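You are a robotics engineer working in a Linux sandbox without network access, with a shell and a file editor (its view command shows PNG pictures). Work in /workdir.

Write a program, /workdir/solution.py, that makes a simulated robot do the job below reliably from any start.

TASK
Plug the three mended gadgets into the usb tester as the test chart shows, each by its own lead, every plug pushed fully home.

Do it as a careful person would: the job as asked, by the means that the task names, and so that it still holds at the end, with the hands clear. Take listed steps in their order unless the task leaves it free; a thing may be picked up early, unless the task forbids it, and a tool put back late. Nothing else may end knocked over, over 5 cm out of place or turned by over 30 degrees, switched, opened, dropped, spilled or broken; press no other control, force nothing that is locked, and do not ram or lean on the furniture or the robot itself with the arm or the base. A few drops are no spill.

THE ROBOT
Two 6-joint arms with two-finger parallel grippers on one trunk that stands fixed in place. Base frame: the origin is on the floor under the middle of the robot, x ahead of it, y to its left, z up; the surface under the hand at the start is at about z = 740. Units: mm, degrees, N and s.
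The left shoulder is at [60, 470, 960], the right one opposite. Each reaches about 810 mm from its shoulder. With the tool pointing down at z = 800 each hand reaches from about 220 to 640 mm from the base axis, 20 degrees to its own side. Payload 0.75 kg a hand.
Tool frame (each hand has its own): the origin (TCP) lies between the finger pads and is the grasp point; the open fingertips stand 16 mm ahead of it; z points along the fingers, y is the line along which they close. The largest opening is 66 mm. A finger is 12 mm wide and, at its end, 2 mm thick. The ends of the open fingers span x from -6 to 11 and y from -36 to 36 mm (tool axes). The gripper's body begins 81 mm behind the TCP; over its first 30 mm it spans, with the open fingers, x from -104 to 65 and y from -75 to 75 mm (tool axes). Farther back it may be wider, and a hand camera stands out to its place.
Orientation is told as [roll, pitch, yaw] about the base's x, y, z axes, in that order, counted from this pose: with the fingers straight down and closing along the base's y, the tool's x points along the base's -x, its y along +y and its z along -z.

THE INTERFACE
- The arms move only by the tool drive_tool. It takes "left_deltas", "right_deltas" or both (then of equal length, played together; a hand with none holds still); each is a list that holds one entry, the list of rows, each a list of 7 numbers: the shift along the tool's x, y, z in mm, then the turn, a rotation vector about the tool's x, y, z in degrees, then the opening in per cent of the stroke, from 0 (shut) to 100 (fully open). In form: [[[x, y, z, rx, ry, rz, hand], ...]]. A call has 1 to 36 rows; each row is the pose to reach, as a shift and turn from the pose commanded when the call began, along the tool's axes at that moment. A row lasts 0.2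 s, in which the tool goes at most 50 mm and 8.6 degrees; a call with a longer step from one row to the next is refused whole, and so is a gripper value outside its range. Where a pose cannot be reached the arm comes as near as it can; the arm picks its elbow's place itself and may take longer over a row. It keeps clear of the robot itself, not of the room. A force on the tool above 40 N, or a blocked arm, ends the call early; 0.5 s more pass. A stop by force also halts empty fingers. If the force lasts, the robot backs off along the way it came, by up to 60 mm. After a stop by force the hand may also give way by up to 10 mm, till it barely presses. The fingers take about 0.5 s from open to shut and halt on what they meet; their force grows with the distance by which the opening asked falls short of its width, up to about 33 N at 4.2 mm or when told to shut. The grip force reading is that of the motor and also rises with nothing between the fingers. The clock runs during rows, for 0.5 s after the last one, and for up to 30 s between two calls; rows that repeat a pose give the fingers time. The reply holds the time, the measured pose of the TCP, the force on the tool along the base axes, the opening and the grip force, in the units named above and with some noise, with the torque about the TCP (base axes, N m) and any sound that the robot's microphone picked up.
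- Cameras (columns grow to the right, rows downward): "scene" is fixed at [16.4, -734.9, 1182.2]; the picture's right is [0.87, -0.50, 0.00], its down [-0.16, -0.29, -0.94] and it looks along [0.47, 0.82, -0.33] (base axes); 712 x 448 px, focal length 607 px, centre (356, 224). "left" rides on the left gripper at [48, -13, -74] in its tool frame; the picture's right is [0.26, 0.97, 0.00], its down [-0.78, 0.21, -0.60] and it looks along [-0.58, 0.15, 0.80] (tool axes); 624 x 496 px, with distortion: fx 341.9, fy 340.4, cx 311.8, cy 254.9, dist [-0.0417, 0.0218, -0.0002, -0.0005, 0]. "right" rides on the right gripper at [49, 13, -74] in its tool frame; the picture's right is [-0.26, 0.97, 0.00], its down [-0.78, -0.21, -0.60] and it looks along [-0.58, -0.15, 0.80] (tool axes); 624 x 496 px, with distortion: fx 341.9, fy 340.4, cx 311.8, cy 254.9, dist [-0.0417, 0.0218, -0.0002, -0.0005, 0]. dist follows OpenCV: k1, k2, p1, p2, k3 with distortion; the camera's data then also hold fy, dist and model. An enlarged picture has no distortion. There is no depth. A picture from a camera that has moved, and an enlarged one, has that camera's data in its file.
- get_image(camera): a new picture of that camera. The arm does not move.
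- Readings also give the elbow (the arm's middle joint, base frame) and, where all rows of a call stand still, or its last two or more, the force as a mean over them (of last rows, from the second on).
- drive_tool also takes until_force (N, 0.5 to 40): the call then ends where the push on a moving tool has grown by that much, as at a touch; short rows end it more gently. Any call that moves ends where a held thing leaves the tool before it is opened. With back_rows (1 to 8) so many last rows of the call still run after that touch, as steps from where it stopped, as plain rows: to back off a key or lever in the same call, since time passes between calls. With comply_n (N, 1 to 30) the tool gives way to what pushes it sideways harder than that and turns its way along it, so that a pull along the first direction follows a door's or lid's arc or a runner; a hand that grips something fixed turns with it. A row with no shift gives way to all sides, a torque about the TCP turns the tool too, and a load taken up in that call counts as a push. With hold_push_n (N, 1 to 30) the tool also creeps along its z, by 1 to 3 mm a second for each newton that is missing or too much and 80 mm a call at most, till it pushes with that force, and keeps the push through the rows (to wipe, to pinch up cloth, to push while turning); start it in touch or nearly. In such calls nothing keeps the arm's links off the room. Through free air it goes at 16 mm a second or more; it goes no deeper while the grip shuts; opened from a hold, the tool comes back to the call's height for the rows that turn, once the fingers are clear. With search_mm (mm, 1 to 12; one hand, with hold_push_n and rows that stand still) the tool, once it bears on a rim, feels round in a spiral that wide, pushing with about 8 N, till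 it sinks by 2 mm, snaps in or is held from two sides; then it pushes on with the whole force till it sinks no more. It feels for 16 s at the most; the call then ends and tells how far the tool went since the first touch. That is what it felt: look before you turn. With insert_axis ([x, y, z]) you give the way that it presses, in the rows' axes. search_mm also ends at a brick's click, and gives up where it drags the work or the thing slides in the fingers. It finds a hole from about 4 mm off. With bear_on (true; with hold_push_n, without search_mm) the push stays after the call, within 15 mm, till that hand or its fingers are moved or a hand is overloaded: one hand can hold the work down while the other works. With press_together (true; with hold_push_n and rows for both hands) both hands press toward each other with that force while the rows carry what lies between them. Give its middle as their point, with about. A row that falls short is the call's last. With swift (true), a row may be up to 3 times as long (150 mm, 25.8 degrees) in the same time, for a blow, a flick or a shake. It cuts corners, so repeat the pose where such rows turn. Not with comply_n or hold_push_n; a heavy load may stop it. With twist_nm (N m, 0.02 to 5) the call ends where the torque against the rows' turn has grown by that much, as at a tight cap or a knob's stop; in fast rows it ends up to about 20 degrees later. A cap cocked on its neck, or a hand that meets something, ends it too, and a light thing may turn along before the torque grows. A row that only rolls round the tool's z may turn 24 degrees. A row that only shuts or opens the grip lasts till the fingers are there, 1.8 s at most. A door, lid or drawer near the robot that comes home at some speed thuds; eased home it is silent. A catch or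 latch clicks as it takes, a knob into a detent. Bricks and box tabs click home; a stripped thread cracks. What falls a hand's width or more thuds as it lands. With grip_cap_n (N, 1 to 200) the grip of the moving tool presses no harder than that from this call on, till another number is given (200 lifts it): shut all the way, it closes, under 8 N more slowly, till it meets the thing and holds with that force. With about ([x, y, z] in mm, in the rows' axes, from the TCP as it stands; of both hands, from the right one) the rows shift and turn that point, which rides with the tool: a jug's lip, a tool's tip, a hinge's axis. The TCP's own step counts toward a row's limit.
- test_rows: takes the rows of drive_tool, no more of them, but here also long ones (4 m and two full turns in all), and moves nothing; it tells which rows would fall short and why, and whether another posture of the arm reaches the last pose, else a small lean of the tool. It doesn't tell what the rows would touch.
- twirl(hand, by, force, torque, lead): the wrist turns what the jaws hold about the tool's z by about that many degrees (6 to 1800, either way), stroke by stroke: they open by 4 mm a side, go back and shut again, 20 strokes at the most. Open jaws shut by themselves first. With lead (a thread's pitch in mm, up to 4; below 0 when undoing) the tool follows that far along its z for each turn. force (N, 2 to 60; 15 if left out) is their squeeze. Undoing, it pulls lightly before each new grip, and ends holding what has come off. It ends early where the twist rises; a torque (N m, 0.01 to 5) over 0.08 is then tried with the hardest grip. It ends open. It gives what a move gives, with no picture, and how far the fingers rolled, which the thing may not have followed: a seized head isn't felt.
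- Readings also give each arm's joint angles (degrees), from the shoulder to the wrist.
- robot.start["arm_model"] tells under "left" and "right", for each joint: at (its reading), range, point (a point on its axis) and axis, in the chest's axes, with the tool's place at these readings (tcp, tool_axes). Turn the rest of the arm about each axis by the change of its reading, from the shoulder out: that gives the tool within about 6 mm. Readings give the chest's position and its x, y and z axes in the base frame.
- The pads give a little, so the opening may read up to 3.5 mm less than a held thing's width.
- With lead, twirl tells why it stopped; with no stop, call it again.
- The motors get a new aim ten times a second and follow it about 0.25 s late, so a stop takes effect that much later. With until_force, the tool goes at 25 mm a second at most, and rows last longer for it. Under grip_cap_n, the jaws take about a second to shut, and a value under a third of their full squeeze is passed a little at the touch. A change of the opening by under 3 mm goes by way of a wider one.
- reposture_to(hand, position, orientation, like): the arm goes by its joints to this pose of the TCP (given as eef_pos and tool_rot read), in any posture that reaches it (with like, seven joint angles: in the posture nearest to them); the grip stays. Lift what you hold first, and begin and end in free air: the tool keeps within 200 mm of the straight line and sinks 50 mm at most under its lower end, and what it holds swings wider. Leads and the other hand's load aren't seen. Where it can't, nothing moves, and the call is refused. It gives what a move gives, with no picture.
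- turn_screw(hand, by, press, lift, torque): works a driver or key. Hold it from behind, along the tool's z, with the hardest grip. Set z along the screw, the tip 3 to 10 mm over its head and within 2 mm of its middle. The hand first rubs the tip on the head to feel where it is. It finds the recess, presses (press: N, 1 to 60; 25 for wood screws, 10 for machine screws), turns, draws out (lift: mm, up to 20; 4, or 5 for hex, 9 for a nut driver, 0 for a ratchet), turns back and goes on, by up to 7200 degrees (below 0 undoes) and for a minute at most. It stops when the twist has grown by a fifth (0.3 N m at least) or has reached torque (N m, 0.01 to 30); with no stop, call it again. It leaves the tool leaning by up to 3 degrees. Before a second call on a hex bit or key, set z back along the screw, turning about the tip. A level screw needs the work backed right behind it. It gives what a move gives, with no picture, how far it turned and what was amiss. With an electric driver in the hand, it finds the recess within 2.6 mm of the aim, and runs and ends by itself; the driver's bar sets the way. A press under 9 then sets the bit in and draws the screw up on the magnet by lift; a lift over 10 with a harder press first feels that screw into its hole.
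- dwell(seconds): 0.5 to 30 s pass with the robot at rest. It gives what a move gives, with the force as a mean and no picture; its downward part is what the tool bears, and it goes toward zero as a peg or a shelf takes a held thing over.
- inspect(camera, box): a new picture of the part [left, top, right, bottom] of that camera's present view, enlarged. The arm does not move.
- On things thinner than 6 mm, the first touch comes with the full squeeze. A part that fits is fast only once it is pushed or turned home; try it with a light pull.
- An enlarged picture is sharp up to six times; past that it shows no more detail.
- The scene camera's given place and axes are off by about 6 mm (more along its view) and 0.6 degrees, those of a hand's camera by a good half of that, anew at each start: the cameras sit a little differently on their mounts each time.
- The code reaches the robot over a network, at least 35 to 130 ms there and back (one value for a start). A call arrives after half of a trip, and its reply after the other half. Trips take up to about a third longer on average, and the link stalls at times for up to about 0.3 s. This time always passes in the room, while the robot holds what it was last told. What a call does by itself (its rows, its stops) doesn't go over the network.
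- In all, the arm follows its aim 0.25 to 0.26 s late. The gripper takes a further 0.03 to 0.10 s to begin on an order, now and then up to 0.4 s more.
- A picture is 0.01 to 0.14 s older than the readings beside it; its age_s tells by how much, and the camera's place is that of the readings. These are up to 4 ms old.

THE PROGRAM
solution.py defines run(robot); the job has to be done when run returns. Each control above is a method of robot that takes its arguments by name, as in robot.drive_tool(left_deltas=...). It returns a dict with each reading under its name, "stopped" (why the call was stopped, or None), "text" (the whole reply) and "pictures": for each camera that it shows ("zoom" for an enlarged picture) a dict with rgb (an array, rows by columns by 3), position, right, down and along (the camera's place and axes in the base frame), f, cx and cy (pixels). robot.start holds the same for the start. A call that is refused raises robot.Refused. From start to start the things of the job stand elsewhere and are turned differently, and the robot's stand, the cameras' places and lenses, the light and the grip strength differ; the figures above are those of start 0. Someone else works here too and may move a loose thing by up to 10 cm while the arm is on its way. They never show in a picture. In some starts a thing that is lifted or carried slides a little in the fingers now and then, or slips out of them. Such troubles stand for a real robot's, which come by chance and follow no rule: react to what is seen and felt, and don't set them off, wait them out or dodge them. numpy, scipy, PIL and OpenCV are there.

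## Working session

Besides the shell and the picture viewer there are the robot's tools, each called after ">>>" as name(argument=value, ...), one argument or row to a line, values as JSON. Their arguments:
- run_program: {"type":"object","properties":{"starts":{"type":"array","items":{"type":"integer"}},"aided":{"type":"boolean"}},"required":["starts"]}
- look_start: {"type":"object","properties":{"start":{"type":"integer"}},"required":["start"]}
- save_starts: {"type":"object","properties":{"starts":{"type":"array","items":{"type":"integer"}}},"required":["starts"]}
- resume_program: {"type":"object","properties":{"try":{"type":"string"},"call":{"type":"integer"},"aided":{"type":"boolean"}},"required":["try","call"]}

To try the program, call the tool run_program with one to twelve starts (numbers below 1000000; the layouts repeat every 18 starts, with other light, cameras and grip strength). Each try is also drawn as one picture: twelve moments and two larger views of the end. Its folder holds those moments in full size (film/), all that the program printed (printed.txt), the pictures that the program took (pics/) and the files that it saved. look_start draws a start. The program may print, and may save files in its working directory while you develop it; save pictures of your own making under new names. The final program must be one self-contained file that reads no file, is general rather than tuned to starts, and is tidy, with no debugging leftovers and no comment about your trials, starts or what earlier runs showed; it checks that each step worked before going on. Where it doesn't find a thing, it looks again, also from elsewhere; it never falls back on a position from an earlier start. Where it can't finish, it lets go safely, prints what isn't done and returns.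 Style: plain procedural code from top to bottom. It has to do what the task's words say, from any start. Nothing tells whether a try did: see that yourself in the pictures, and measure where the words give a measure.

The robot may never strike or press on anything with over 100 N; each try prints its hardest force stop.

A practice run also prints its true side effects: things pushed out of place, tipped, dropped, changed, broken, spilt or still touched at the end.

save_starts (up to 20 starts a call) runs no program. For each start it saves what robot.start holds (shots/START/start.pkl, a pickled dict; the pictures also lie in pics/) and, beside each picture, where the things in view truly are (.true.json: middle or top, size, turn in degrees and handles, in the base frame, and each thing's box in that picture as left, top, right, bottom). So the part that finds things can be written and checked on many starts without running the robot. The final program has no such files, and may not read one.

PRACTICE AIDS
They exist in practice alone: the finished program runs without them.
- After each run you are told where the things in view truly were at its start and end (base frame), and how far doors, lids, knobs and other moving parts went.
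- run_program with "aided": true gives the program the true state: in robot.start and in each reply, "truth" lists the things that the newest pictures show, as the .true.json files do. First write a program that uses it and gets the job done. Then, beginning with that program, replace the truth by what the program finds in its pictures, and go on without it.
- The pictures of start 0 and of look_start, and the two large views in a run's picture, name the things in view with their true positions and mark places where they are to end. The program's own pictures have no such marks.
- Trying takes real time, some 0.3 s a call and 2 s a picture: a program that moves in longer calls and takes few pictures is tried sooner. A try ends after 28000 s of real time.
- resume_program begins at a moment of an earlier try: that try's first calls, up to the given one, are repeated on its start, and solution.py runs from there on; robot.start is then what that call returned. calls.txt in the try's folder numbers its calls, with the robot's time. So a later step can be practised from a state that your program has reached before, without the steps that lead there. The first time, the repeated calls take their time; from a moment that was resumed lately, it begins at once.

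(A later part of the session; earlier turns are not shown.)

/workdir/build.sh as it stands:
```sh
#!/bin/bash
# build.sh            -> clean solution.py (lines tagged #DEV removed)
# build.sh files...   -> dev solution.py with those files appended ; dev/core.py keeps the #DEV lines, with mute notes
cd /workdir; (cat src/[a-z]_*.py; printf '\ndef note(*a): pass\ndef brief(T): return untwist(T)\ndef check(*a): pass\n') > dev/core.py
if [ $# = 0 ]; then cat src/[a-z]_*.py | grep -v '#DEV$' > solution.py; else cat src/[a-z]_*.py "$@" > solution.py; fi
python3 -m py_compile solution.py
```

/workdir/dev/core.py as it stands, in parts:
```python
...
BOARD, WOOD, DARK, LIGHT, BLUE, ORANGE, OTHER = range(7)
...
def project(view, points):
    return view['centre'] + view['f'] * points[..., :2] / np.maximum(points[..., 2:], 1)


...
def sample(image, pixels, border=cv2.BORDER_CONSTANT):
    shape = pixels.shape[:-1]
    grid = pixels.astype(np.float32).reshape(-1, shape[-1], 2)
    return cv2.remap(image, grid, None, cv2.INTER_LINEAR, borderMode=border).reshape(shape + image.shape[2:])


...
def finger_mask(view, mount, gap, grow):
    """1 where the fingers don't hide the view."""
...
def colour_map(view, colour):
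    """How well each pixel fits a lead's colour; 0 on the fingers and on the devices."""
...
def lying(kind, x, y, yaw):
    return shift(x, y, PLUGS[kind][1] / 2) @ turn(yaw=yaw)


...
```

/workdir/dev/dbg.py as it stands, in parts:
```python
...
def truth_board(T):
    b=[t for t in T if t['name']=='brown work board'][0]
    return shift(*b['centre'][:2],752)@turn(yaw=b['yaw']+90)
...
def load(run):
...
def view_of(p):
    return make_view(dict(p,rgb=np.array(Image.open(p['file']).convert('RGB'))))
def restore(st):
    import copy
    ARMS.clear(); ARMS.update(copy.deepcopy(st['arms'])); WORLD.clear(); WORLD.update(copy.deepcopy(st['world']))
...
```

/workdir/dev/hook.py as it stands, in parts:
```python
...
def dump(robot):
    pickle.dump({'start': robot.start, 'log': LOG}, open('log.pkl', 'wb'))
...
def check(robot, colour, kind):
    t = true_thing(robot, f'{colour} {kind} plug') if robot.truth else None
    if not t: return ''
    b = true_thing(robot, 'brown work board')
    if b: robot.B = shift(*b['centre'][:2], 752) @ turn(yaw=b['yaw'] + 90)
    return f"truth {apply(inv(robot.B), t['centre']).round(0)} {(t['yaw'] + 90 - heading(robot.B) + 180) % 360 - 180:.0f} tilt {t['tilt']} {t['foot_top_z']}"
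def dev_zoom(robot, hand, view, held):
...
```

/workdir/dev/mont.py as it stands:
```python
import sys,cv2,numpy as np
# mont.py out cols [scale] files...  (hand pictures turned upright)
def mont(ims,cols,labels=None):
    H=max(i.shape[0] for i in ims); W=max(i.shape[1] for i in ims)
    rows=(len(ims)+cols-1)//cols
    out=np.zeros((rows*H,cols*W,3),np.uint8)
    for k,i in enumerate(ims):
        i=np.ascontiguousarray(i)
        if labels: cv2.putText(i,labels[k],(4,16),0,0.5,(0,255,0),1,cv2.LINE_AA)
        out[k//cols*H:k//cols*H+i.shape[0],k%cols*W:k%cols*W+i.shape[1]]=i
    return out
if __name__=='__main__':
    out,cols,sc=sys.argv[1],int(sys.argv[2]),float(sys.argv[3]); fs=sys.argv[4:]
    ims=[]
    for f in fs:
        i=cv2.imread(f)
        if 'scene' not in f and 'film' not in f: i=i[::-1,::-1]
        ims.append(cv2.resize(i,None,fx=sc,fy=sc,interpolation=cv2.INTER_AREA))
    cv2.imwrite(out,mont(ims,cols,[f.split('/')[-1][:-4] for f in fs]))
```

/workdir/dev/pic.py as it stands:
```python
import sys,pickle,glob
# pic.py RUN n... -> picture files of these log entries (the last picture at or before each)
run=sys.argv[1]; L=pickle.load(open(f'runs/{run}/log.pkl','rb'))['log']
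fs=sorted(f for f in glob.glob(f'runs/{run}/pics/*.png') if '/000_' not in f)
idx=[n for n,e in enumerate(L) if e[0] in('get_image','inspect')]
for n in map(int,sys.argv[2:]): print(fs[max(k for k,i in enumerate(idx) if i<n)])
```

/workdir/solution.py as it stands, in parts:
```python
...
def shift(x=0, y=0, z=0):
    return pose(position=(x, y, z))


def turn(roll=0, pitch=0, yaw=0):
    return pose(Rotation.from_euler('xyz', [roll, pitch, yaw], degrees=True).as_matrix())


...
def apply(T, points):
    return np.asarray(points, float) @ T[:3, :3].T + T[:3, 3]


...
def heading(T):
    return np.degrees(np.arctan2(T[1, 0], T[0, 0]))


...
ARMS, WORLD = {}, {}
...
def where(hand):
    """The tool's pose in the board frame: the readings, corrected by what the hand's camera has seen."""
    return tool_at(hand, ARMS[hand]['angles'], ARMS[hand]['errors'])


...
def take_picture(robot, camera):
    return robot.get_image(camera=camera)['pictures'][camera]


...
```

View /workdir/v/a.png

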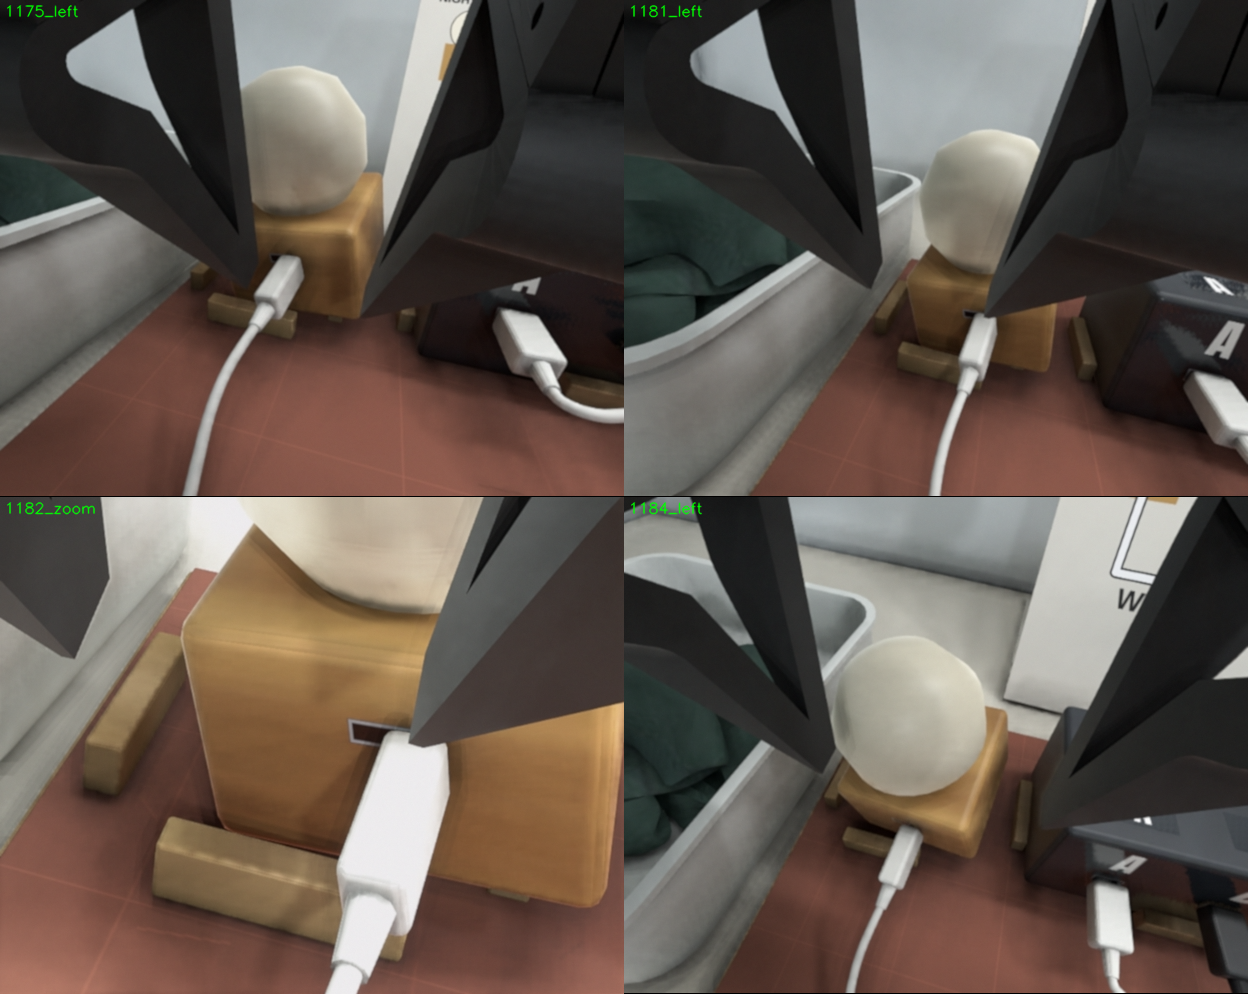

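```bash
cd /workdir; sed -i "s|^fs=sorted(f for f in glob.glob(f'runs/{run}/pics/\*.png') if '/000_' not in f)|fs=sorted((f for f in glob.glob(f'runs/{run}/pics/*.png') if '/000_' not in f),key=lambda f:int(f.split('/')[-1].split('_')[0]))|" dev/pic.py; python3 dev/mont.py v/a.png 2 1.0 $(python3 dev/pic.py 033_start162 343 345 349 359)
```

```text
(no output)
```

View /workdir/v/a.png

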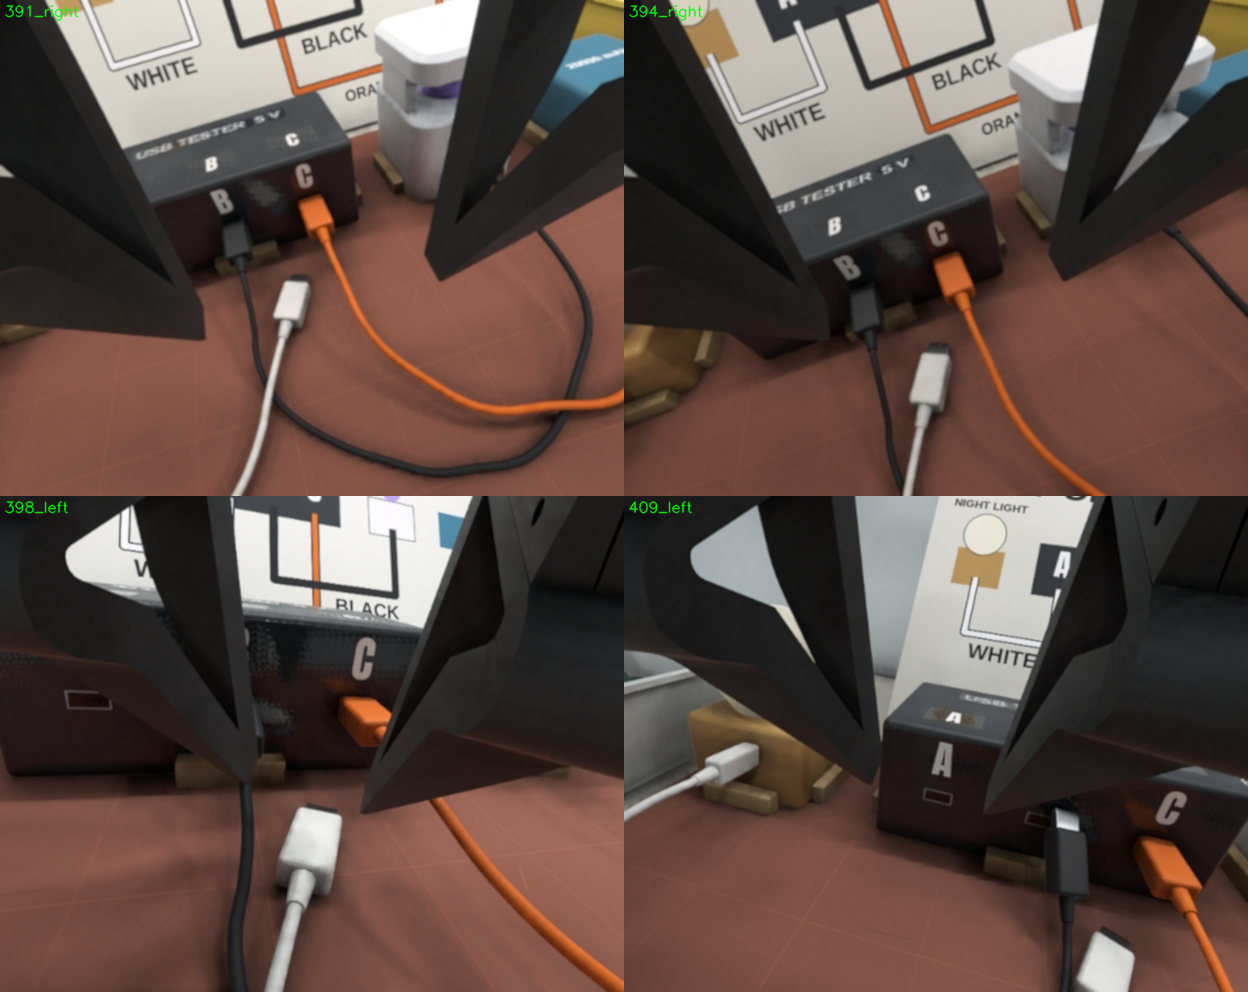

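```bash
cd /workdir; grep -v -E 'look (left|right)|push|poke|more|reach|standoff|mount' runs/033_start164/log.txt | awk '/DONE white night/{f=1} f' | cut -c1-200 | head -90
```

```text
[290] DONE white night light 578.0
[295]   saw white usb 0.69 [-127.73  -99.76    5.44    0.02   -0.17 -103.42] truth [-126. -100.    5.] -103 tilt 90 [752.0, 763.0]
[297]   saw orange usb 0.74 [-27.07 -70.61   5.49   0.01  -0.02 -53.  ] truth [-26. -70.   5.] -52 tilt 90 [752.0, 763.0]
[297]   saw white usb 0.53 [-128.05 -108.75    5.5     0.01   -0.01 -100.51] truth [-126. -100.    5.] -103 tilt 90 [752.0, 763.0]
[299]   saw white usb 0.71 [-127.67  -99.82    5.43    0.23   -0.13 -103.45] truth [-126. -100.    5.] -103 tilt 90 [752.0, 763.0]
[301]   saw orange usb 0.78 [-26.97 -70.59   5.48   0.    -0.01 -52.51] truth [-26. -70.   5.] -52 tilt 90 [752.0, 763.0]
[301]   saw white usb 0.58 [-127.82 -100.18    5.49   -0.04    0.07   74.62] truth [-126. -100.    5.] -103 tilt 90 [752.0, 763.0]
[303]   saw orange usb 0.74 [-27.21 -70.18   5.42  -0.01   0.03 -52.95] truth [-26. -70.   5.] -52 tilt 90 [752.0, 763.0]
[303] RELAY white port A right [ -1.93   0.    13.68   0.   -15.     0.  ] [-140.    20.     5.5    0.     0.     0. ]
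[306]   close 0.66 [-128.05  -99.9     5.6     0.2     0.07   75.81] truth [-126. -100.    5.] -103 tilt 90 [752.0, 763.0]
[307]   down [ 1.24  0.43  0.58 -0.14  0.19 -0.09]
[310]   held 14.8 0.19 slip [ 2.77 -0.02  0.72 -0.19 -0.68  1.07]
[317]   saw orange usb 0.76 [-24.81 -70.43   5.51  -0.01  -0.05 -48.9 ] truth [-24. -70.   5.] -49 tilt 90 [752.0, 763.0]
[317]   saw white usb 0.84 [-136.9    18.99    5.53   -0.1     0.04  179.31] truth [-136.   18.    6.] -180 tilt 88 [752.0, 764.0]
[317] DIRECT white port A left -20.0 575.75 515.53
[321]   close 0.78 [-137.3    18.96    5.7    -0.3    -0.04  178.97] truth [-136.   18.    6.] -180 tilt 88 [752.0, 764.0]
[322]   down [ 1.18  1.19 -0.78 -0.12 -0.32 -0.08]
[325]   held 14.8 0.34 slip [-3.2   0.1   2.12 -0.77  0.81 -0.71]
[327] FAULT port A [-27.23  61.63  47.9    0.     0.   -57.49]
[329] TROUBLE fake slip
[333]   in socket port A 0.0 False
[334]   empty? port A 0.99
[337]   saw orange usb 0.76 [-24.93 -70.39   5.54  -0.    -0.08 -48.29] truth [-24. -70.   5.] -48 tilt 90 [752.0, 763.0]
[337]   saw white usb 0.64 [ -31.83   -1.68    5.48    0.02    0.06 -105.79] truth [-36.   1.  11.] -82 tilt 65 [748.0, 778.0]
[339]   saw orange usb 0.83 [-25.08 -70.4    5.47  -0.14  -0.12 -48.6 ] truth [-24. -70.   5.] -48 tilt 90 [752.0, 763.0]
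[339]   saw white usb 0.78 [-35.04   0.23   5.54  -0.16   0.06 -88.82] truth [-36.   1.  11.] -82 tilt 65 [748.0, 778.0]
[339] DIRECT white port A left -30.0 517.79 494.78
[343]   close 0.55 [-35.41  -0.69   5.4   -0.15   0.14 -86.91] truth [-36.   1.  11.] -82 tilt 65 [748.0, 778.0]
[344]   down [ 2.17  1.09 -1.57  0.18  0.03  0.07]
[345]   down [ 2.19 -0.52  1.28 -0.58 -0.45  0.33]
[346]   down [-0.13  1.51 -1.56  0.38  0.22  0.06]
[347]   down [-1.04  0.51 -1.44  0.26  0.38 -0.04]
[348]   down [-0.62  0.93 -1.08  0.29 -0.05 -0.08]
[351]   held 15.2 0.14 slip [-2.02  0.27  1.06  0.63  6.4   0.06]
[351] TROUBLE the white usb plug doesn't sit right in the fingers
[355]   in socket port A 0.0 False
[356]   empty? port A 0.99
[359]   saw orange usb 0.84 [-25.01 -70.39   5.47  -0.1   -0.16 -48.49] truth [-24. -70.   5.] -48 tilt 90 [752.0, 763.0]
[359]   saw white usb 0.75 [-34.03  -0.21   5.53  -0.15   0.05 -93.49] truth [-35.   0.  11.] -86 tilt 65 [748.0, 778.0]
[362]   saw orange usb 0.65 [-24.97 -70.35   5.45   0.06  -0.25 -48.24] truth [-24. -70.   5.] -48 tilt 90 [752.0, 763.0]
[362]   saw white usb 0.74 [-34.66  -0.61   5.52  -0.25   0.06 -90.15] truth [-35.   0.  11.] -86 tilt 65 [748.0, 778.0]
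[365]   saw orange usb 0.85 [-25.15 -69.96   5.47   0.19   0.   -48.48] truth [-24. -70.   5.] -48 tilt 90 [752.0, 763.0]
[365]   saw white usb 0.75 [-34.54   0.99   5.59  -0.28   0.11 -90.52] truth [-35.   0.  11.] -86 tilt 65 [748.0, 778.0]
[367]   saw orange usb 0.75 [-21.42 -74.21   5.49   0.1   -0.05 -48.48] truth [-24. -70.   5.] -48 tilt 90 [752.0, 763.0]
[367]   saw white usb 0.67 [ -32.63   -0.85    5.5    -0.01   -0.01 -101.08] truth [-35.   0.  11.] -86 tilt 65 [748.0, 778.0]
[367] LAY FLAT white usb 4 [-34.93  -0.05   9.07   0.     0.   -93.49] truth [-35.   0.  11.] -86 tilt 65 [748.0, 778.0] ('left', array([ -5.56,   0.  ,  13.75,   0.  , -30.  ,   0.  ]), array([-65. ,
[372]   down [ 0.02 -1.89 -2.25  0.18  0.15 -0.14]
[373]   down [-1.74  2.24 -2.16  0.69  0.22  0.01]
[374]   down [-0.74 -0.19  1.32 -0.24 -0.26  0.02]
[375]   down [ 0.34 -2.4   1.92 -0.55 -0.33 -0.03]
[376]   down [-1.65  2.23 -2.15  0.7   0.39  0.11]
[377]   gap 14.9
[383]   saw orange usb 0.59 [-25.44 -70.17   5.51  -0.01  -0.01 -48.89] truth [-24. -70.   5.] -48 tilt 90 [752.0, 763.0]
[383]   saw white usb 0.67 [ -66.1     9.84    5.49    0.13   -0.03 -113.32] truth [-68.  11.  11.] -109 tilt 64 [748.0, 779.0]
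[383] DIRECT white port A left -30.0 524.83 494.78
[387]   close 0.41 [ -69.55    9.86    5.47   -0.16   -0.07 -113.64] truth [-68.  11.  11.] -109 tilt 64 [748.0, 779.0]
[388]   down [ 2.07  1.66 -1.23  0.21  0.18  0.24]
[389]   down [ 1.17 -0.44 -1.42 -0.27  0.09  0.19]
[390]   down [ 0.47  1.5  -0.33  0.47  0.26  0.23]
[393]   held 14.9 0.14 slip [-0.07  1.11 -0.06  0.67  4.51 -0.02]
[393] TROUBLE the white usb plug doesn't sit right in the fingers
[397]   in socket port A 0.0 False
[398]   empty? port A 0.99
[401]   saw orange usb 0.61 [-27.33 -68.     5.5   -0.03   0.02 -46.77] truth [-24. -70.   5.] -48 tilt 90 [752.0, 763.0]
[401]   saw white usb 0.74 [ -67.26    9.72    5.49   -0.04   -0.01 -119.61] truth [-68.  10.  11.] -113 tilt 65 [748.0, 778.0]
[404]   saw orange usb 0.73 [-25.14 -70.55   5.49  -0.02  -0.1  -48.67] truth [-24. -70.   5.] -48 tilt 90 [752.0, 763.0]
[404]   saw white usb 0.72 [ -68.33    7.97    5.52   -0.09    0.03 -118.96] truth [-68.  10.  11.] -113 tilt 65 [748.0, 778.0]
[407]   saw orange usb 0.78 [-25.02 -70.32   5.46   0.06  -0.03 -48.31] truth [-24. -70.   5.] -48 tilt 90 [752.0, 763.0]
[407]   saw white usb 0.76 [ -68.37   11.7     5.65    0.09    0.11 -112.87] truth [-68.  10.  11.] -113 tilt 65 [748.0, 778.0]
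[409]   saw orange usb 0.77 [-24.79 -70.51   5.48   0.05  -0.01 -47.82] truth [-24. -70.   5.] -48 tilt 90 [752.0, 763.0]
[409]   saw white usb 0.68 [ -65.88    9.58    5.52    0.01    0.02 -126.68] truth [-68.  10.  11.] -113 tilt 65 [748.0, 778.0]
[409] LAY FLAT white usb 4 [ -69.05    9.92   11.78    0.      0.   -119.61] truth [-68.  10.  11.] -113 tilt 65 [748.0, 778.0] ('left', array([ -5.56,   0.  ,  13.75,   0.  , -30.  ,   0.  ]), array(
[414]   down [ 0.47  0.75 -3.37  0.65  0.36  0.02]
[415]   down [ 1.56 -1.66  2.9  -0.51 -0.3   0.17]
[416]   down [-1.6   1.14 -1.15 -0.1   0.26 -0.12]
[417]   gap 15.1
[423]   saw orange usb 0.84 [-24.95 -70.48   5.43  -0.1   -0.16 -48.26] truth [-24. -70.   5.] -48 tilt 90 [752.0, 763.0]
[423]   saw white usb 0.73 [ -36.59    0.15    5.5    -0.08    0.06 -102.35] truth [-38.   1.  12.] -94 tilt 62 [748.0, 780.0]
[423] DIRECT white port A left -20.0 555.72 515.53
[427]   close 0.56 [-37.8   -0.54   5.56  -0.09  -0.17 -96.94] truth [-38.   1.  12.] -94 tilt 62 [748.0, 780.0]
[428]   down [ 0.88  2.4  -1.72  0.33  0.39  0.12]
[429]   down [ 1.26 -1.47  2.32 -0.14 -0.31 -0.01]
[430]   down [-1.93  0.64 -1.32  0.22  0.31 -0.35]
[431]   down [-1.01  1.55 -1.65  0.41  0.1   0.12]
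[432]   down [ 1.07 -2.67  2.31 -0.64 -0.35  0.14]
[435]   held 15.1 0.27 slip [-0.7   0.72  5.88  0.46 26.48  0.93]
[437] FAULT port A [-28.72  66.16  48.08   0.     0.    -0.99]
[439] TROUBLE fake slip
[443]   in socket port A 0.0 False
[444]   empty? port A 0.99
```

```bash
cd /workdir; ls runs | cut -c1-3 | uniq -c | tr '\n' ' '; echo; for d in runs/02[5-9]_*; do t=$(grep -v 'All six' $d/printed.txt 2>/dev/null | cut -c1-110 | head -3 | tr '\n' '|'); [ -n "$t" ] && echo $d $t; done
```

```text
      1 002       1 003       4 004       1 005       1 006       4 007       2 008       4 009       2 010       8 011       6 012       6 013       4 014      12 015       3 016       6 017      12 018       6 019       1 022       1 023       6 024       6 025       6 026       6 027       6 028      12 029       1 031       1 032       6 033 
runs/025_start40 white lead to night light: the left arm was stopped in row 10 (left hand): the held thing left the tool; the c|
runs/026_start138 black lead to zapper: fake slip|black lead to port B: fake slip|the left arm was stopped in row 4 (left hand): the held thing left the tool; the commanded pose is now the mea|
runs/026_start139 black lead to port B: fake slip|orange lead to battery: fake slip|orange lead to battery: fake slip|
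runs/026_start140 black lead to zapper: fake slip|black lead to zapper: fake slip|fake slip|
runs/026_start141 black lead to zapper: fake slip|black lead to zapper: the black round plug doesn't lie where it was seen|black lead to zapper: the black round plug doesn't lie where it was seen|
runs/026_start142 black lead to zapper: fake slip|orange lead to battery: fake slip|orange lead to port C: fake slip|
runs/026_start143 black lead to port B: fake slip|black lead to port B: fake slip|orange lead to battery: fake slip|
runs/027_start138 black lead to zapper: fake slip|black lead to port B: fake slip|orange lead to port C: fake slip|
runs/027_start139 orange lead to battery: fake slip|orange lead to battery: fake slip|orange lead to battery: fake slip|
runs/027_start140 black lead to zapper: fake slip|black lead to zapper: fake slip|black lead to port B: fake slip|
runs/027_start141 black lead to zapper: fake slip|black lead to zapper: the black round plug doesn't lie where it was seen|black lead to port B: fake slip|
runs/027_start142 black lead to zapper: fake slip|orange lead to battery: fake slip|orange lead to battery: fake slip|
runs/027_start143 black lead to port B: fake slip|orange lead to port C: fake slip|
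runs/028_start138 black lead to zapper: fake slip|black lead to port B: fake slip|black lead to port B: fake slip|
runs/028_start140 black lead to zapper: fake slip|black lead to zapper: fake slip|black lead to port B: fake slip|
runs/028_start141 black lead to zapper: fake slip|black lead to port B: fake slip|orange lead to battery: fake slip|
runs/028_start144 black lead to zapper: fake slip|orange lead to battery: fake slip|orange lead to port C: fake slip|
runs/028_start145 black lead to zapper: fake slip|black lead to port B: fake slip|black lead to port B: fake slip|
runs/028_start146 black lead to zapper: fake slip|black lead to zapper: fake slip|black lead to zapper: fake slip|
runs/029_start156 orange lead to port C: the right arm was stopped in row 19 (right hand): the held thing left the tool; the com|orange lead to port C: the orange usb plug doesn't lie where it was seen|orange lead to port C: the orange usb plug doesn't lie where it was seen|
```

```bash
cd /workdir; for d in runs/0*; do c=$(grep -c -E 'held thing left' $d/printed.txt 2>/dev/null); f=$(grep -c -i 'fake' $d/printed.txt 2>/dev/null); [ "$c" != 0 ] && echo $d left=$c fake=$f; done; python3 dev/mont.py v/a.png 3 0.8 $(python3 dev/pic.py 033_start164 303 317 337 343 383 423)
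```

```text
runs/014_start44 left=1 fake=0
runs/025_start40 left=1 fake=0
runs/026_start138 left=1 fake=2
runs/029_start156 left=1 fake=0
runs/033_start161 left=1 fake=6
runs/033_start163 left=1 fake=5
runs/033_start164 left=1 fake=6
```

View /workdir/v/a.png

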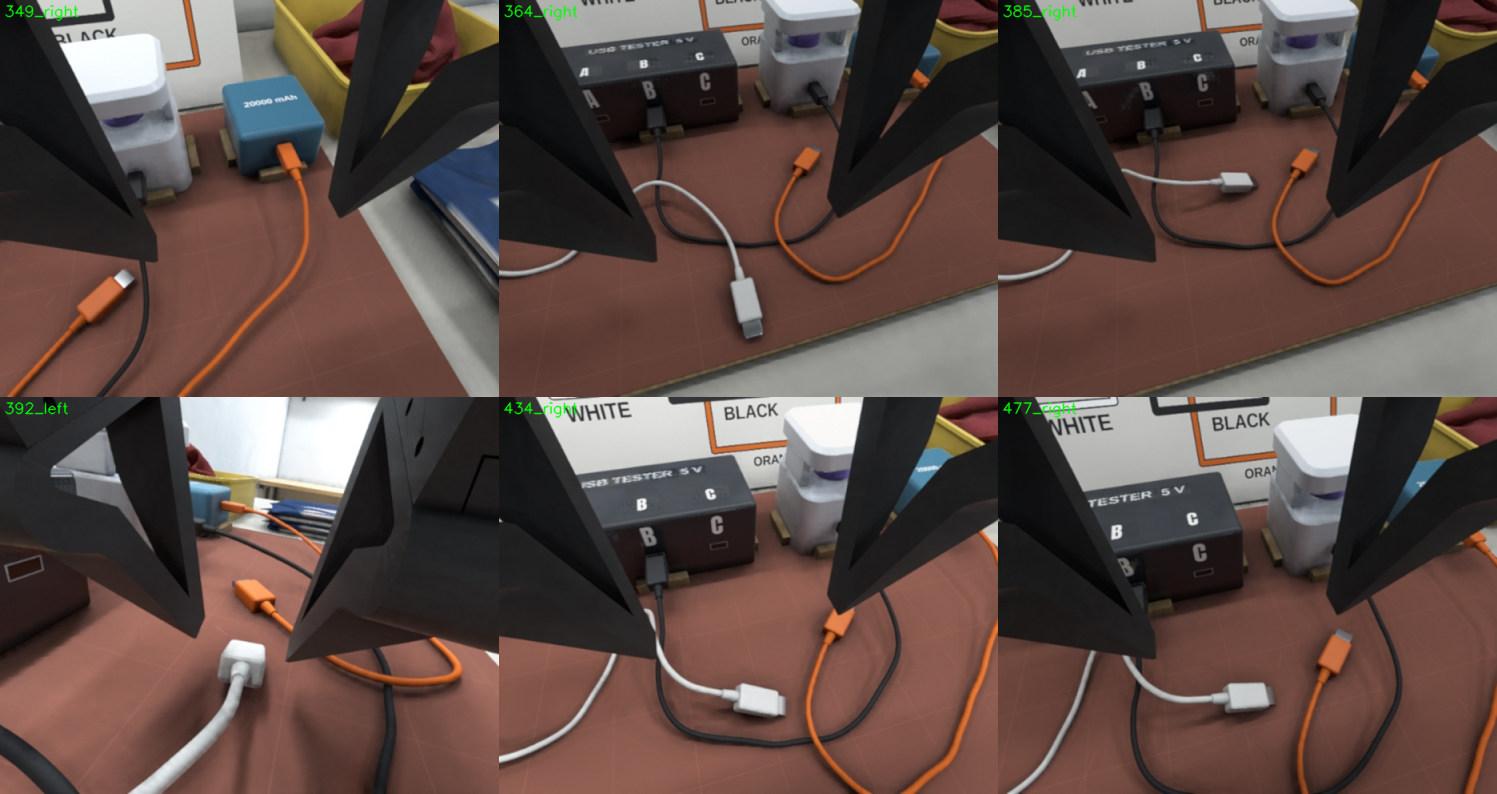

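```bash
cd /workdir; cat > dev/rev.py <<'E'
import re,glob,numpy as np
tot=0;rev=[];closes=0;crev=[]
for f in sorted(glob.glob('runs/0*/log.txt')):
    for l in open(f):
        m=re.match(r'\[(\d+)\]\s+(saw (\w+) (\w+)|close) ([\d.]+) \[([^\]]*)\] truth \[([^\]]*)\] (-?\d+) tilt (\d+)',l)
        if not m: continue
        P=np.array(m[6].split(),float);T=np.array(m[7].split(),float)
        if np.hypot(*(P[:2]-T[:2]))>12: continue
        d=abs((P[5]-float(m[8])+180)%360-180)
        if m[2]=='close':
            closes+=1
            if d>60: crev.append((f,m[1],m[5],d))
        else:
            tot+=1
            if d>60: rev.append((f.split('/')[1],m[1],m[3],m[4],m[5],round(d),m[9]))
print(tot,len(rev),closes,len(crev))
for r in rev: print(*r)
for r in crev: print('CLOSE',*r)
E
python3 dev/rev.py | head -90
```

```text
2106 100 716 7
010_start3 104 white small 0.51 179 90
010_start3 298 white usb 0.64 179 90
011_start12 89 white small 0.51 179 90
011_start8 113 white small 0.52 179 90
013_start42 102 white small 0.52 179 90
013_start42 241 white usb 0.74 180 90
014_start43 98 white small 0.53 178 90
014_start45 98 white small 0.5 179 90
017_start22 204 white small 0.51 179 90
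024_start130 176 white small 0.6 179 90
024_start131 56 white small 0.54 180 90
024_start131 92 white small 0.53 180 90
026_start141 215 white small 0.53 179 90
027_start139 107 orange small 0.66 180 90
027_start141 160 black usb 0.6 180 88
027_start141 223 white small 0.57 178 90
027_start142 148 white small 0.53 179 90
028_start138 314 black usb 0.6 179 90
028_start141 162 white small 0.58 178 90
028_start141 351 white small 0.71 179 90
028_start146 157 white small 0.53 180 90
033_start156 346 white usb 0.47 172 85
033_start156 349 white usb 0.67 178 85
033_start161 254 white usb 0.68 180 90
033_start161 263 white usb 0.6 179 90
033_start161 265 white usb 0.69 180 90
033_start161 267 white usb 0.63 180 90
033_start161 273 white usb 0.56 179 90
033_start161 346 white usb 0.51 179 90
033_start161 396 white usb 0.52 180 90
033_start161 419 white usb 0.46 167 90
033_start161 421 white usb 0.53 178 90
033_start161 481 orange usb 0.49 169 68
033_start161 676 white usb 0.48 159 90
033_start161 993 white usb 0.46 174 91
033_start161 1028 white usb 0.49 173 95
033_start161 1031 white usb 0.61 174 95
033_start161 1101 white usb 0.52 134 102
033_start161 1170 white usb 0.51 134 102
033_start161 1189 white usb 0.59 73 101
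033_start161 1191 white usb 0.47 113 101
033_start161 1193 white usb 0.54 74 101
033_start161 1195 white usb 0.6 73 101
033_start161 1203 white usb 0.58 73 101
033_start161 1205 white usb 0.53 74 101
033_start161 1207 white usb 0.56 73 101
033_start161 1209 white usb 0.61 73 101
033_start161 1213 white usb 0.72 67 101
033_start161 1215 white usb 0.56 73 101
033_start161 1242 white usb 0.52 133 102
033_start161 1260 white usb 0.59 75 101
033_start161 1262 white usb 0.55 76 101
033_start161 1264 white usb 0.54 76 101
033_start161 1266 white usb 0.59 75 101
033_start162 203 orange usb 0.46 179 88
033_start162 206 orange usb 0.49 179 88
033_start162 321 white usb 0.69 179 90
033_start162 369 white usb 0.52 178 87
033_start162 1095 white small 0.5 74 92
033_start162 1364 white small 0.8 91 99
033_start163 225 white small 0.58 178 90
033_start163 330 white usb 0.66 179 90
033_start163 371 white usb 0.57 180 90
033_start163 374 white usb 0.63 179 90
033_start163 396 white usb 0.75 179 90
033_start163 422 white usb 0.73 179 90
033_start163 517 black round 0.55 179 91
033_start163 572 black round 0.61 178 89
033_start163 631 black round 0.52 179 89
033_start163 754 white usb 0.53 179 90
033_start163 785 white usb 0.73 179 90
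033_start163 788 white usb 0.59 179 90
033_start163 814 white usb 0.77 180 90
033_start163 818 white usb 0.76 179 90
033_start163 835 white usb 0.49 178 90
033_start163 1054 white usb 0.72 179 90
033_start163 1088 white usb 0.67 179 90
033_start163 1115 white usb 0.73 179 90
033_start163 1167 white usb 0.68 179 79
033_start163 1363 white usb 0.71 179 90
033_start163 1395 white usb 0.72 180 90
033_start163 1429 white usb 0.6 180 90
033_start163 1462 white usb 0.61 178 90
033_start164 233 orange usb 0.55 179 87
033_start164 301 white usb 0.58 178 90
033_start164 664 white usb 0.51 172 90
033_start164 672 white usb 0.68 180 90
033_start164 707 white usb 0.71 179 90
033_start164 727 white usb 0.52 178 90
```

```bash
cd /workdir; python3 dev/mont.py v/a.png 3 0.8 $(python3 dev/pic.py 033_start164 295 297 299 301 303 306); cat dev/dbg.py dev/v5.py | head -60
```

```text
import sys,pickle,json,time,glob; sys.path.insert(0,'/workdir/dev')
import core; from core import *
from mont import mont
np.set_printoptions(suppress=True,linewidth=200,precision=2)
def show(v,fits,sc=1,im=None,gamma=.75):
    if im is None: im=cv2.resize((255*(np.clip(v['rgb'],0,255)/255)**gamma).astype(np.uint8)[...,::-1],None,fx=sc,fy=sc,interpolation=cv2.INTER_CUBIC)
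    for res in (fits if isinstance(fits,list) else [fits]):
        if 'points' in res:
            for u,h in zip(project(v,apply(res['pose'],res['points'])),res['hits']):
                cv2.circle(im,tuple(np.rint(((u+.5)*sc-.5)*16).astype(int)),14,(0,255,0) if h>.3 else (0,0,255),-1,cv2.LINE_AA,4)
    return im
def truth_board(T):
    b=[t for t in T if t['name']=='brown work board'][0]
    return shift(*b['centre'][:2],752)@turn(yaw=b['yaw']+90)
from PIL import Image
def load(run):
    run='/workdir/runs/'+run if not run.startswith('/') else run
    D=pickle.load(open(run+'/log.pkl','rb'))
    files=sorted(f for f in glob.glob(run+'/pics/*.png') if not f.split('/')[-1].startswith('000'))
    k=0
    for name,kw,r,st in D['log']:
        for cam,p in r['pictures'].items():
            assert files[k].endswith(cam+'.png'),(files[k],cam); p['file']=files[k]; k+=1
    return D['start'],D['log']
def view_of(p):
    return make_view(dict(p,rgb=np.array(Image.open(p['file']).convert('RGB'))))
def restore(st):
    import copy
    ARMS.clear(); ARMS.update(copy.deepcopy(st['arms'])); WORLD.clear(); WORLD.update(copy.deepcopy(st['world']))
def plot(series,size=(420,300),title=''):
    im=np.full((size[1],size[0],3),255,np.uint8); A=np.vstack(series); lo,hi=A.min(0),A.max(0); hi=hi+1e-6
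    px=lambda P: np.rint(np.c_[30+(P[:,0]-lo[0])/(hi[0]-lo[0])*(size[0]-40),size[1]-20-(P[:,1]-lo[1])/(hi[1]-lo[1])*(size[1]-35)]).astype(int)
    z=px(np.zeros((1,2)))[0]; cv2.line(im,(0,z[1]),(size[0],z[1]),(200,)*3); cv2.line(im,(z[0],0),(z[0],size[1]),(200,)*3)
    for k,S in enumerate(series):
        c=[(255,0,0),(0,140,0),(0,0,255),(0,150,200),(200,0,200),(0,0,0)][k%6]; P=px(np.array(S)); cv2.polylines(im,[P.astype(np.int32)],False,c,1,cv2.LINE_AA)
        for p in P: cv2.circle(im,tuple(map(int,p)),2,c,-1)
    cv2.putText(im,f'{title} x {lo[0]:.2f}..{hi[0]:.2f} y {lo[1]:.2f}..{hi[1]:.2f}',(5,12),0,.42,(0,0,0)); return im
def grid(ims,cols): return np.vstack([np.hstack(ims[i:i+cols]) for i in range(0,len(ims),cols)])
from dbg import *
def view_at(log,n):
    name,kw,r,s=log[n-1]; hand=kw['camera']; restore(log[n][3])
    v=view_of(r['pictures'][hand]); v['free']=finger_mask(v,ARMS[hand]['mount'],ARMS[hand]['gap'],6); v['board']=inv(where(hand)@ARMS[hand]['mount'])
    return v,hand
if __name__=='__main__':
  ims=[]
  for a in sys.argv[2:]:
    run,n=a.split(':'); st,log=load(run); v,hand=view_at(log,int(n)); c=sys.argv[1]
    im=show(v,[]); cm=cv2.cvtColor((colour_map(v,c)*255).astype(np.uint8),cv2.COLOR_GRAY2BGR)
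    for s,k,P in plugs_in_view(v,c,['usb','round' if c=='black' else 'small']):
        print(a,k,round(s,2),P[:2,3],round(heading(P)))
        for u in visible_outlines(v,plug_model(k,0),v['board']@P,3)[1]: cv2.circle(cm,tuple(np.rint(u).astype(int)),0,(0,255,0) if s>.62 else (0,0,255))
    ims+=[im[::-1,::-1],cm[::-1,::-1]]
  cv2.imwrite('v/a.png',mont(ims,2))
```

View /workdir/v/a.png

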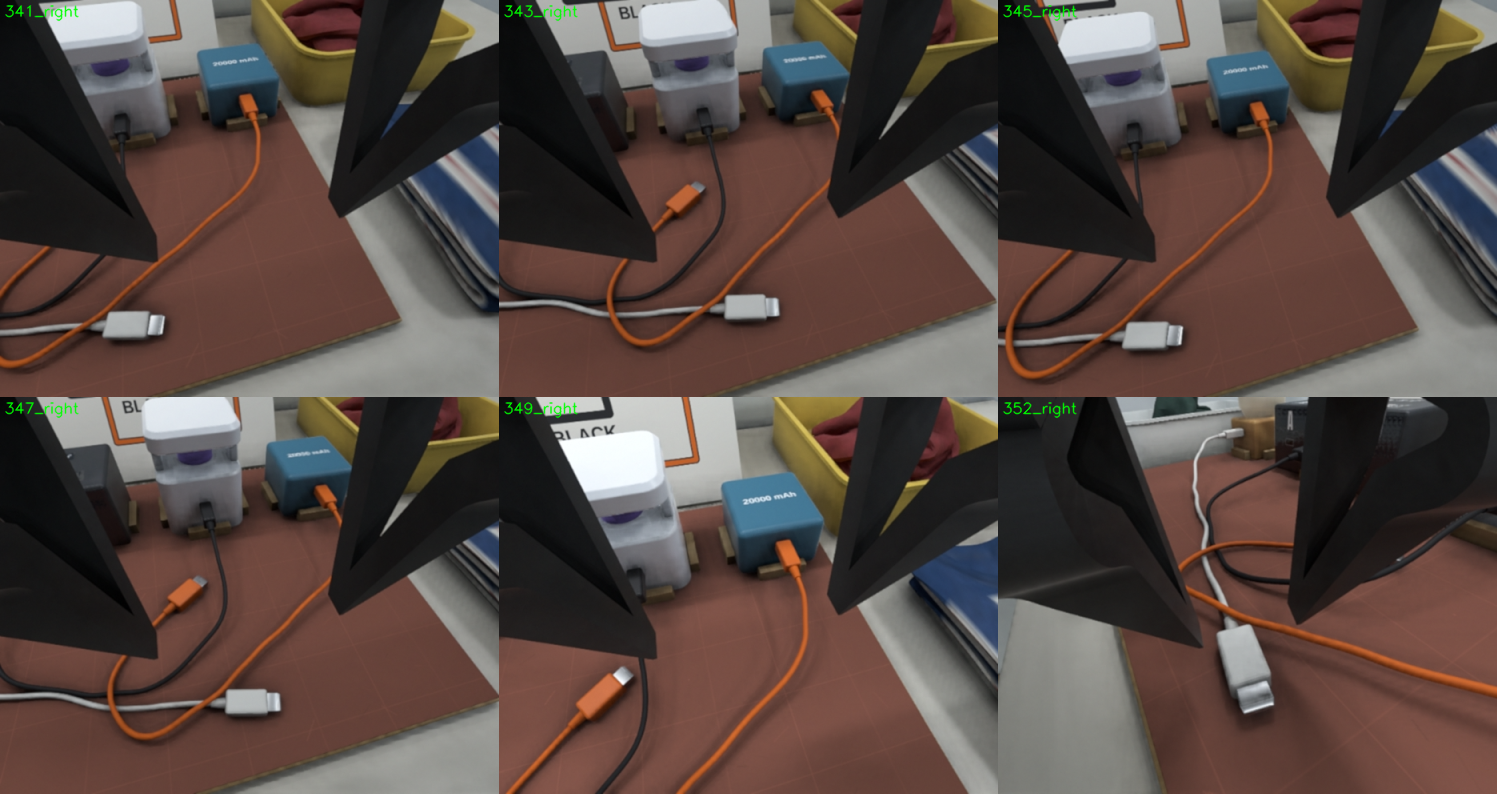

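```bash
cd /workdir; for d in runs/0*; do n=$(ls $d/pics 2>/dev/null | wc -l); [ $n -gt 0 ] && [ -f $d/log.pkl ] && echo -n "$(basename $d):$n "; done; echo; ls dev data; nproc; free -g | head -2; df -h /workdir | tail -1
```

```text
013_start37:172 013_start38:204 013_start39:188 013_start40:174 013_start41:210 013_start42:200 014_start43:148 014_start44:152 014_start45:136 014_start46:154 016_start105:156 016_start108:196 016_start110:178 017_start22:206 017_start23:184 017_start24:192 017_start25:200 017_start26:196 017_start27:194 022_start129:22 023_start129:26 024_start130:222 024_start131:182 024_start132:160 024_start133:146 024_start134:146 024_start135:148 025_start130:156 025_start135:148 025_start136:162 025_start137:164 025_start38:156 025_start40:150 026_start138:52 026_start140:58 027_start138:534 027_start139:224 027_start140:270 027_start141:254 027_start142:200 027_start143:190 028_start138:246 028_start140:204 028_start141:688 028_start144:244 028_start145:214 028_start146:232 032_start156:82 033_start156:304 033_start160:310 033_start161:852 033_start162:1142 033_start163:1118 033_start164:704 
data:
156
156.pkl

dev:
a1.py
a2.py
a3.py
a4.py
base0.py
clean_1.py
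clean_2.py
clean_3.py
col.py
core.py
dbg.py
e1.py
e2.py
e3.py
faults.py
faults2.py
faults3.py
faults4.py
faults5.py
hook.py
jumps.py
lint.py
looks.pkl
mont.py
pic.py
pokes.py
poses.pkl
resume.py
rev.py
sag.pkl
stat.py
sumlog.sh
t1.py
t10.py
t11.py
t12.py
t13.py
t14.py
t15.py
t16.py
t17.py
t2.py
t3.py
t4.py
t5.py
t6.py
t7.py
t8.py
t9.py
u1.py
u2.py
u3.py
u4.py
u5.py
u6.py
u7.py
u8.py
v1.py
v2.py
v3.py
v4.py
v5.py
v6.py
v7.py
v8.py
vis0.py
w1.py
w2.py
w3.py
w4.py
w5.py
w6.py
w7.py
x1.py
x10.py
x11.py
x12.py
x2.py
x3.py
x4.py
x5.py
x6.py
x7.py
x8.py
x9.py
y1.py
y2.py
y3.py
y4.py
y5.py
y6.py
y7.py
z1.py
z2.py
z3.py
z4.py
z5.py
z6.py
z7.py
2
               total        used        free      shared  buff/cache   available
Mem:               3           0           3           0           0           3
/dev/vda        252G  6.4G   75G   8% /
```

```bash
cd /workdir; ./build.sh dev/hook.py; cp dev/clean_3.py solution.py; sed -i "s|    files=sorted(f for f in glob.glob(run+'/pics/\*.png') if not f.split('/')\[-1\].startswith('000'))|    files=sorted((f for f in glob.glob(run+'/pics/*.png') if not f.split('/')[-1].startswith('000')),key=lambda f:int(f.split('/')[-1].split('_')[0]))|" dev/dbg.py
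cat > dev/set1.py <<'E'
from dbg import *
out=[]
for d in sorted(glob.glob('/workdir/runs/0*')):
    run=d.split('/')[-1]
    if run[:3] not in ('013','014','017','024','025','027','028','033'): continue
    try: st,log=load(run)
    except Exception as e: print(run,'x',repr(e)[:60]); continue
    if not st.get('truth'): continue
    B=truth_board(st['truth']); k=0
    for n,(name,kw,r,s) in enumerate(log[:-1]):
        if name!='get_image' or kw['camera']=='scene' or not r.get('truth'): continue
        hand=kw['camera']; after=log[n+1][3]
        try:
            restore(after); T=where(hand)
        except Exception as e: print(run,'old'); break
        gap=ARMS[hand]['gap']
        kind='far' if gap>60 and T[2,3]>90 and T[2,3]<175 else 'close' if 30<gap<38 and T[2,3]<48 and T[0,3]<15 else None
        if not kind: continue
        tr={}
        for t in r['truth']:
            if t['name']=='brown work board': B=shift(*t['centre'][:2],752)@turn(yaw=t['yaw']+90)
        for t in r['truth']:
            w=t['name'].split()
            if w[-1]=='plug': tr[w[0],w[1]]=dict(p=apply(inv(B),t['centre']),yaw=(t['yaw']+90-heading(B)+180)%360-180,tilt=t['tilt'],z=t['foot_top_z'])
        out.append(dict(run=run,n=n+1,hand=hand,kind=kind,pic=r['pictures'][hand],mount=ARMS[hand]['mount'],gap=gap,board=inv(T@ARMS[hand]['mount']),truth=tr,done=set(after['world'].get('done',())))); k+=1
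    print(run,k,end='; ')
pickle.dump(out,open('/workdir/dev/set1.pkl','wb')); print(len(out))
E
cd dev; python3 set1.py
```

```text
013_start37 16; 013_start38 19; 013_start39 17; 013_start40 15; 013_start41 25; 013_start42 20; 014_start43 16; 014_start44 18; 014_start45 17; 014_start46 16; 017_start22 29; 017_start23 23; 017_start24 25; 017_start25 25; 017_start26 27; 017_start27 31; 024_start130 25; 024_start131 26; 024_start132 16; 024_start133 16; 024_start134 16; 024_start135 16; 025_start130 20; 025_start135 16; 025_start136 16; 025_start137 16; 025_start38 16; 025_start40 18; 027_start138 156; 027_start139 25; 027_start140 62; 027_start141 33; 027_start142 21; 027_start143 19; 028_start138 24; 028_start140 23; 028_start141 52; 028_start144 32; 028_start145 22; 028_start146 old
028_start146 0; 033_start156 54; 033_start160 61; 033_start161 253; 033_start162 180; 033_start163 255; 033_start164 200; 2028
```

```bash
cd /workdir/dev; cat > set2.py <<'E'
# crops of material maps round each true loose plug, for quick trials of the shape score
from dbg import *
S=pickle.load(open('set1.pkl','rb')); out=[]; seen={}
for s in S:
    v=None
    for (c,k),t in s['truth'].items():
        if t['p'][2]>15 or abs(t['tilt']-90)>15 or t['p'][0]>35 or abs(t['p'][1])>280 or t['p'][0]<-175: continue
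        key=(s['run'],c,k,tuple((t['p'][:2]/5).round()))
        if seen.get(key,0)>=8: continue
        if v is None:
            v=view_of(s['pic']); v['free']=finger_mask(v,s['mount'],s['gap'],8); v['board']=s['board']
        P=lying(k,*t['p'][:2],t['yaw'])
        q=apply(v['board']@P,[(-14,0,0),(14,0,0),(0,0,0)])
        if q[:,2].min()<20 or norm(q[2])>300 or sample(v['free'],project(v,q)[None])[0].min()<.99: continue
        seen[key]=seen.get(key,0)+1
        px=project(v,apply(v['board']@P,[(x,y,z) for x in(-55,55) for y in(-25,25) for z in (-6,6)]))
        lo=np.maximum(px.min(0),0).astype(int); hi=np.minimum(px.max(0),(624,496)).astype(int); sl=np.s_[lo[1]:hi[1],lo[0]:hi[0]]
        out.append(dict(run=s['run'],n=s['n'],c=c,k=k,P=P,kind=s['kind'],f=v['f'],centre=v['centre']-lo,board=v['board'],col=(colour_map(v,c)[sl]*255).astype(np.uint8),bare=((v['materials'][...,BOARD]*v['free'])[sl]*255).astype(np.uint8),free=v['free'][sl].astype(np.uint8),rgb=v['rgb'][sl].clip(0,255).astype(np.uint8)))
pickle.dump(out,open('set2.pkl','wb')); print(len(out))
E
time python3 set2.py; ls -la set2.pkl
```

```text
1903
-rw-r--r-- 1 agent agent 498596913 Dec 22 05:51 set2.pkl
real	6m15.245s
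user	5m42.418s
sys	0m40.606s
```

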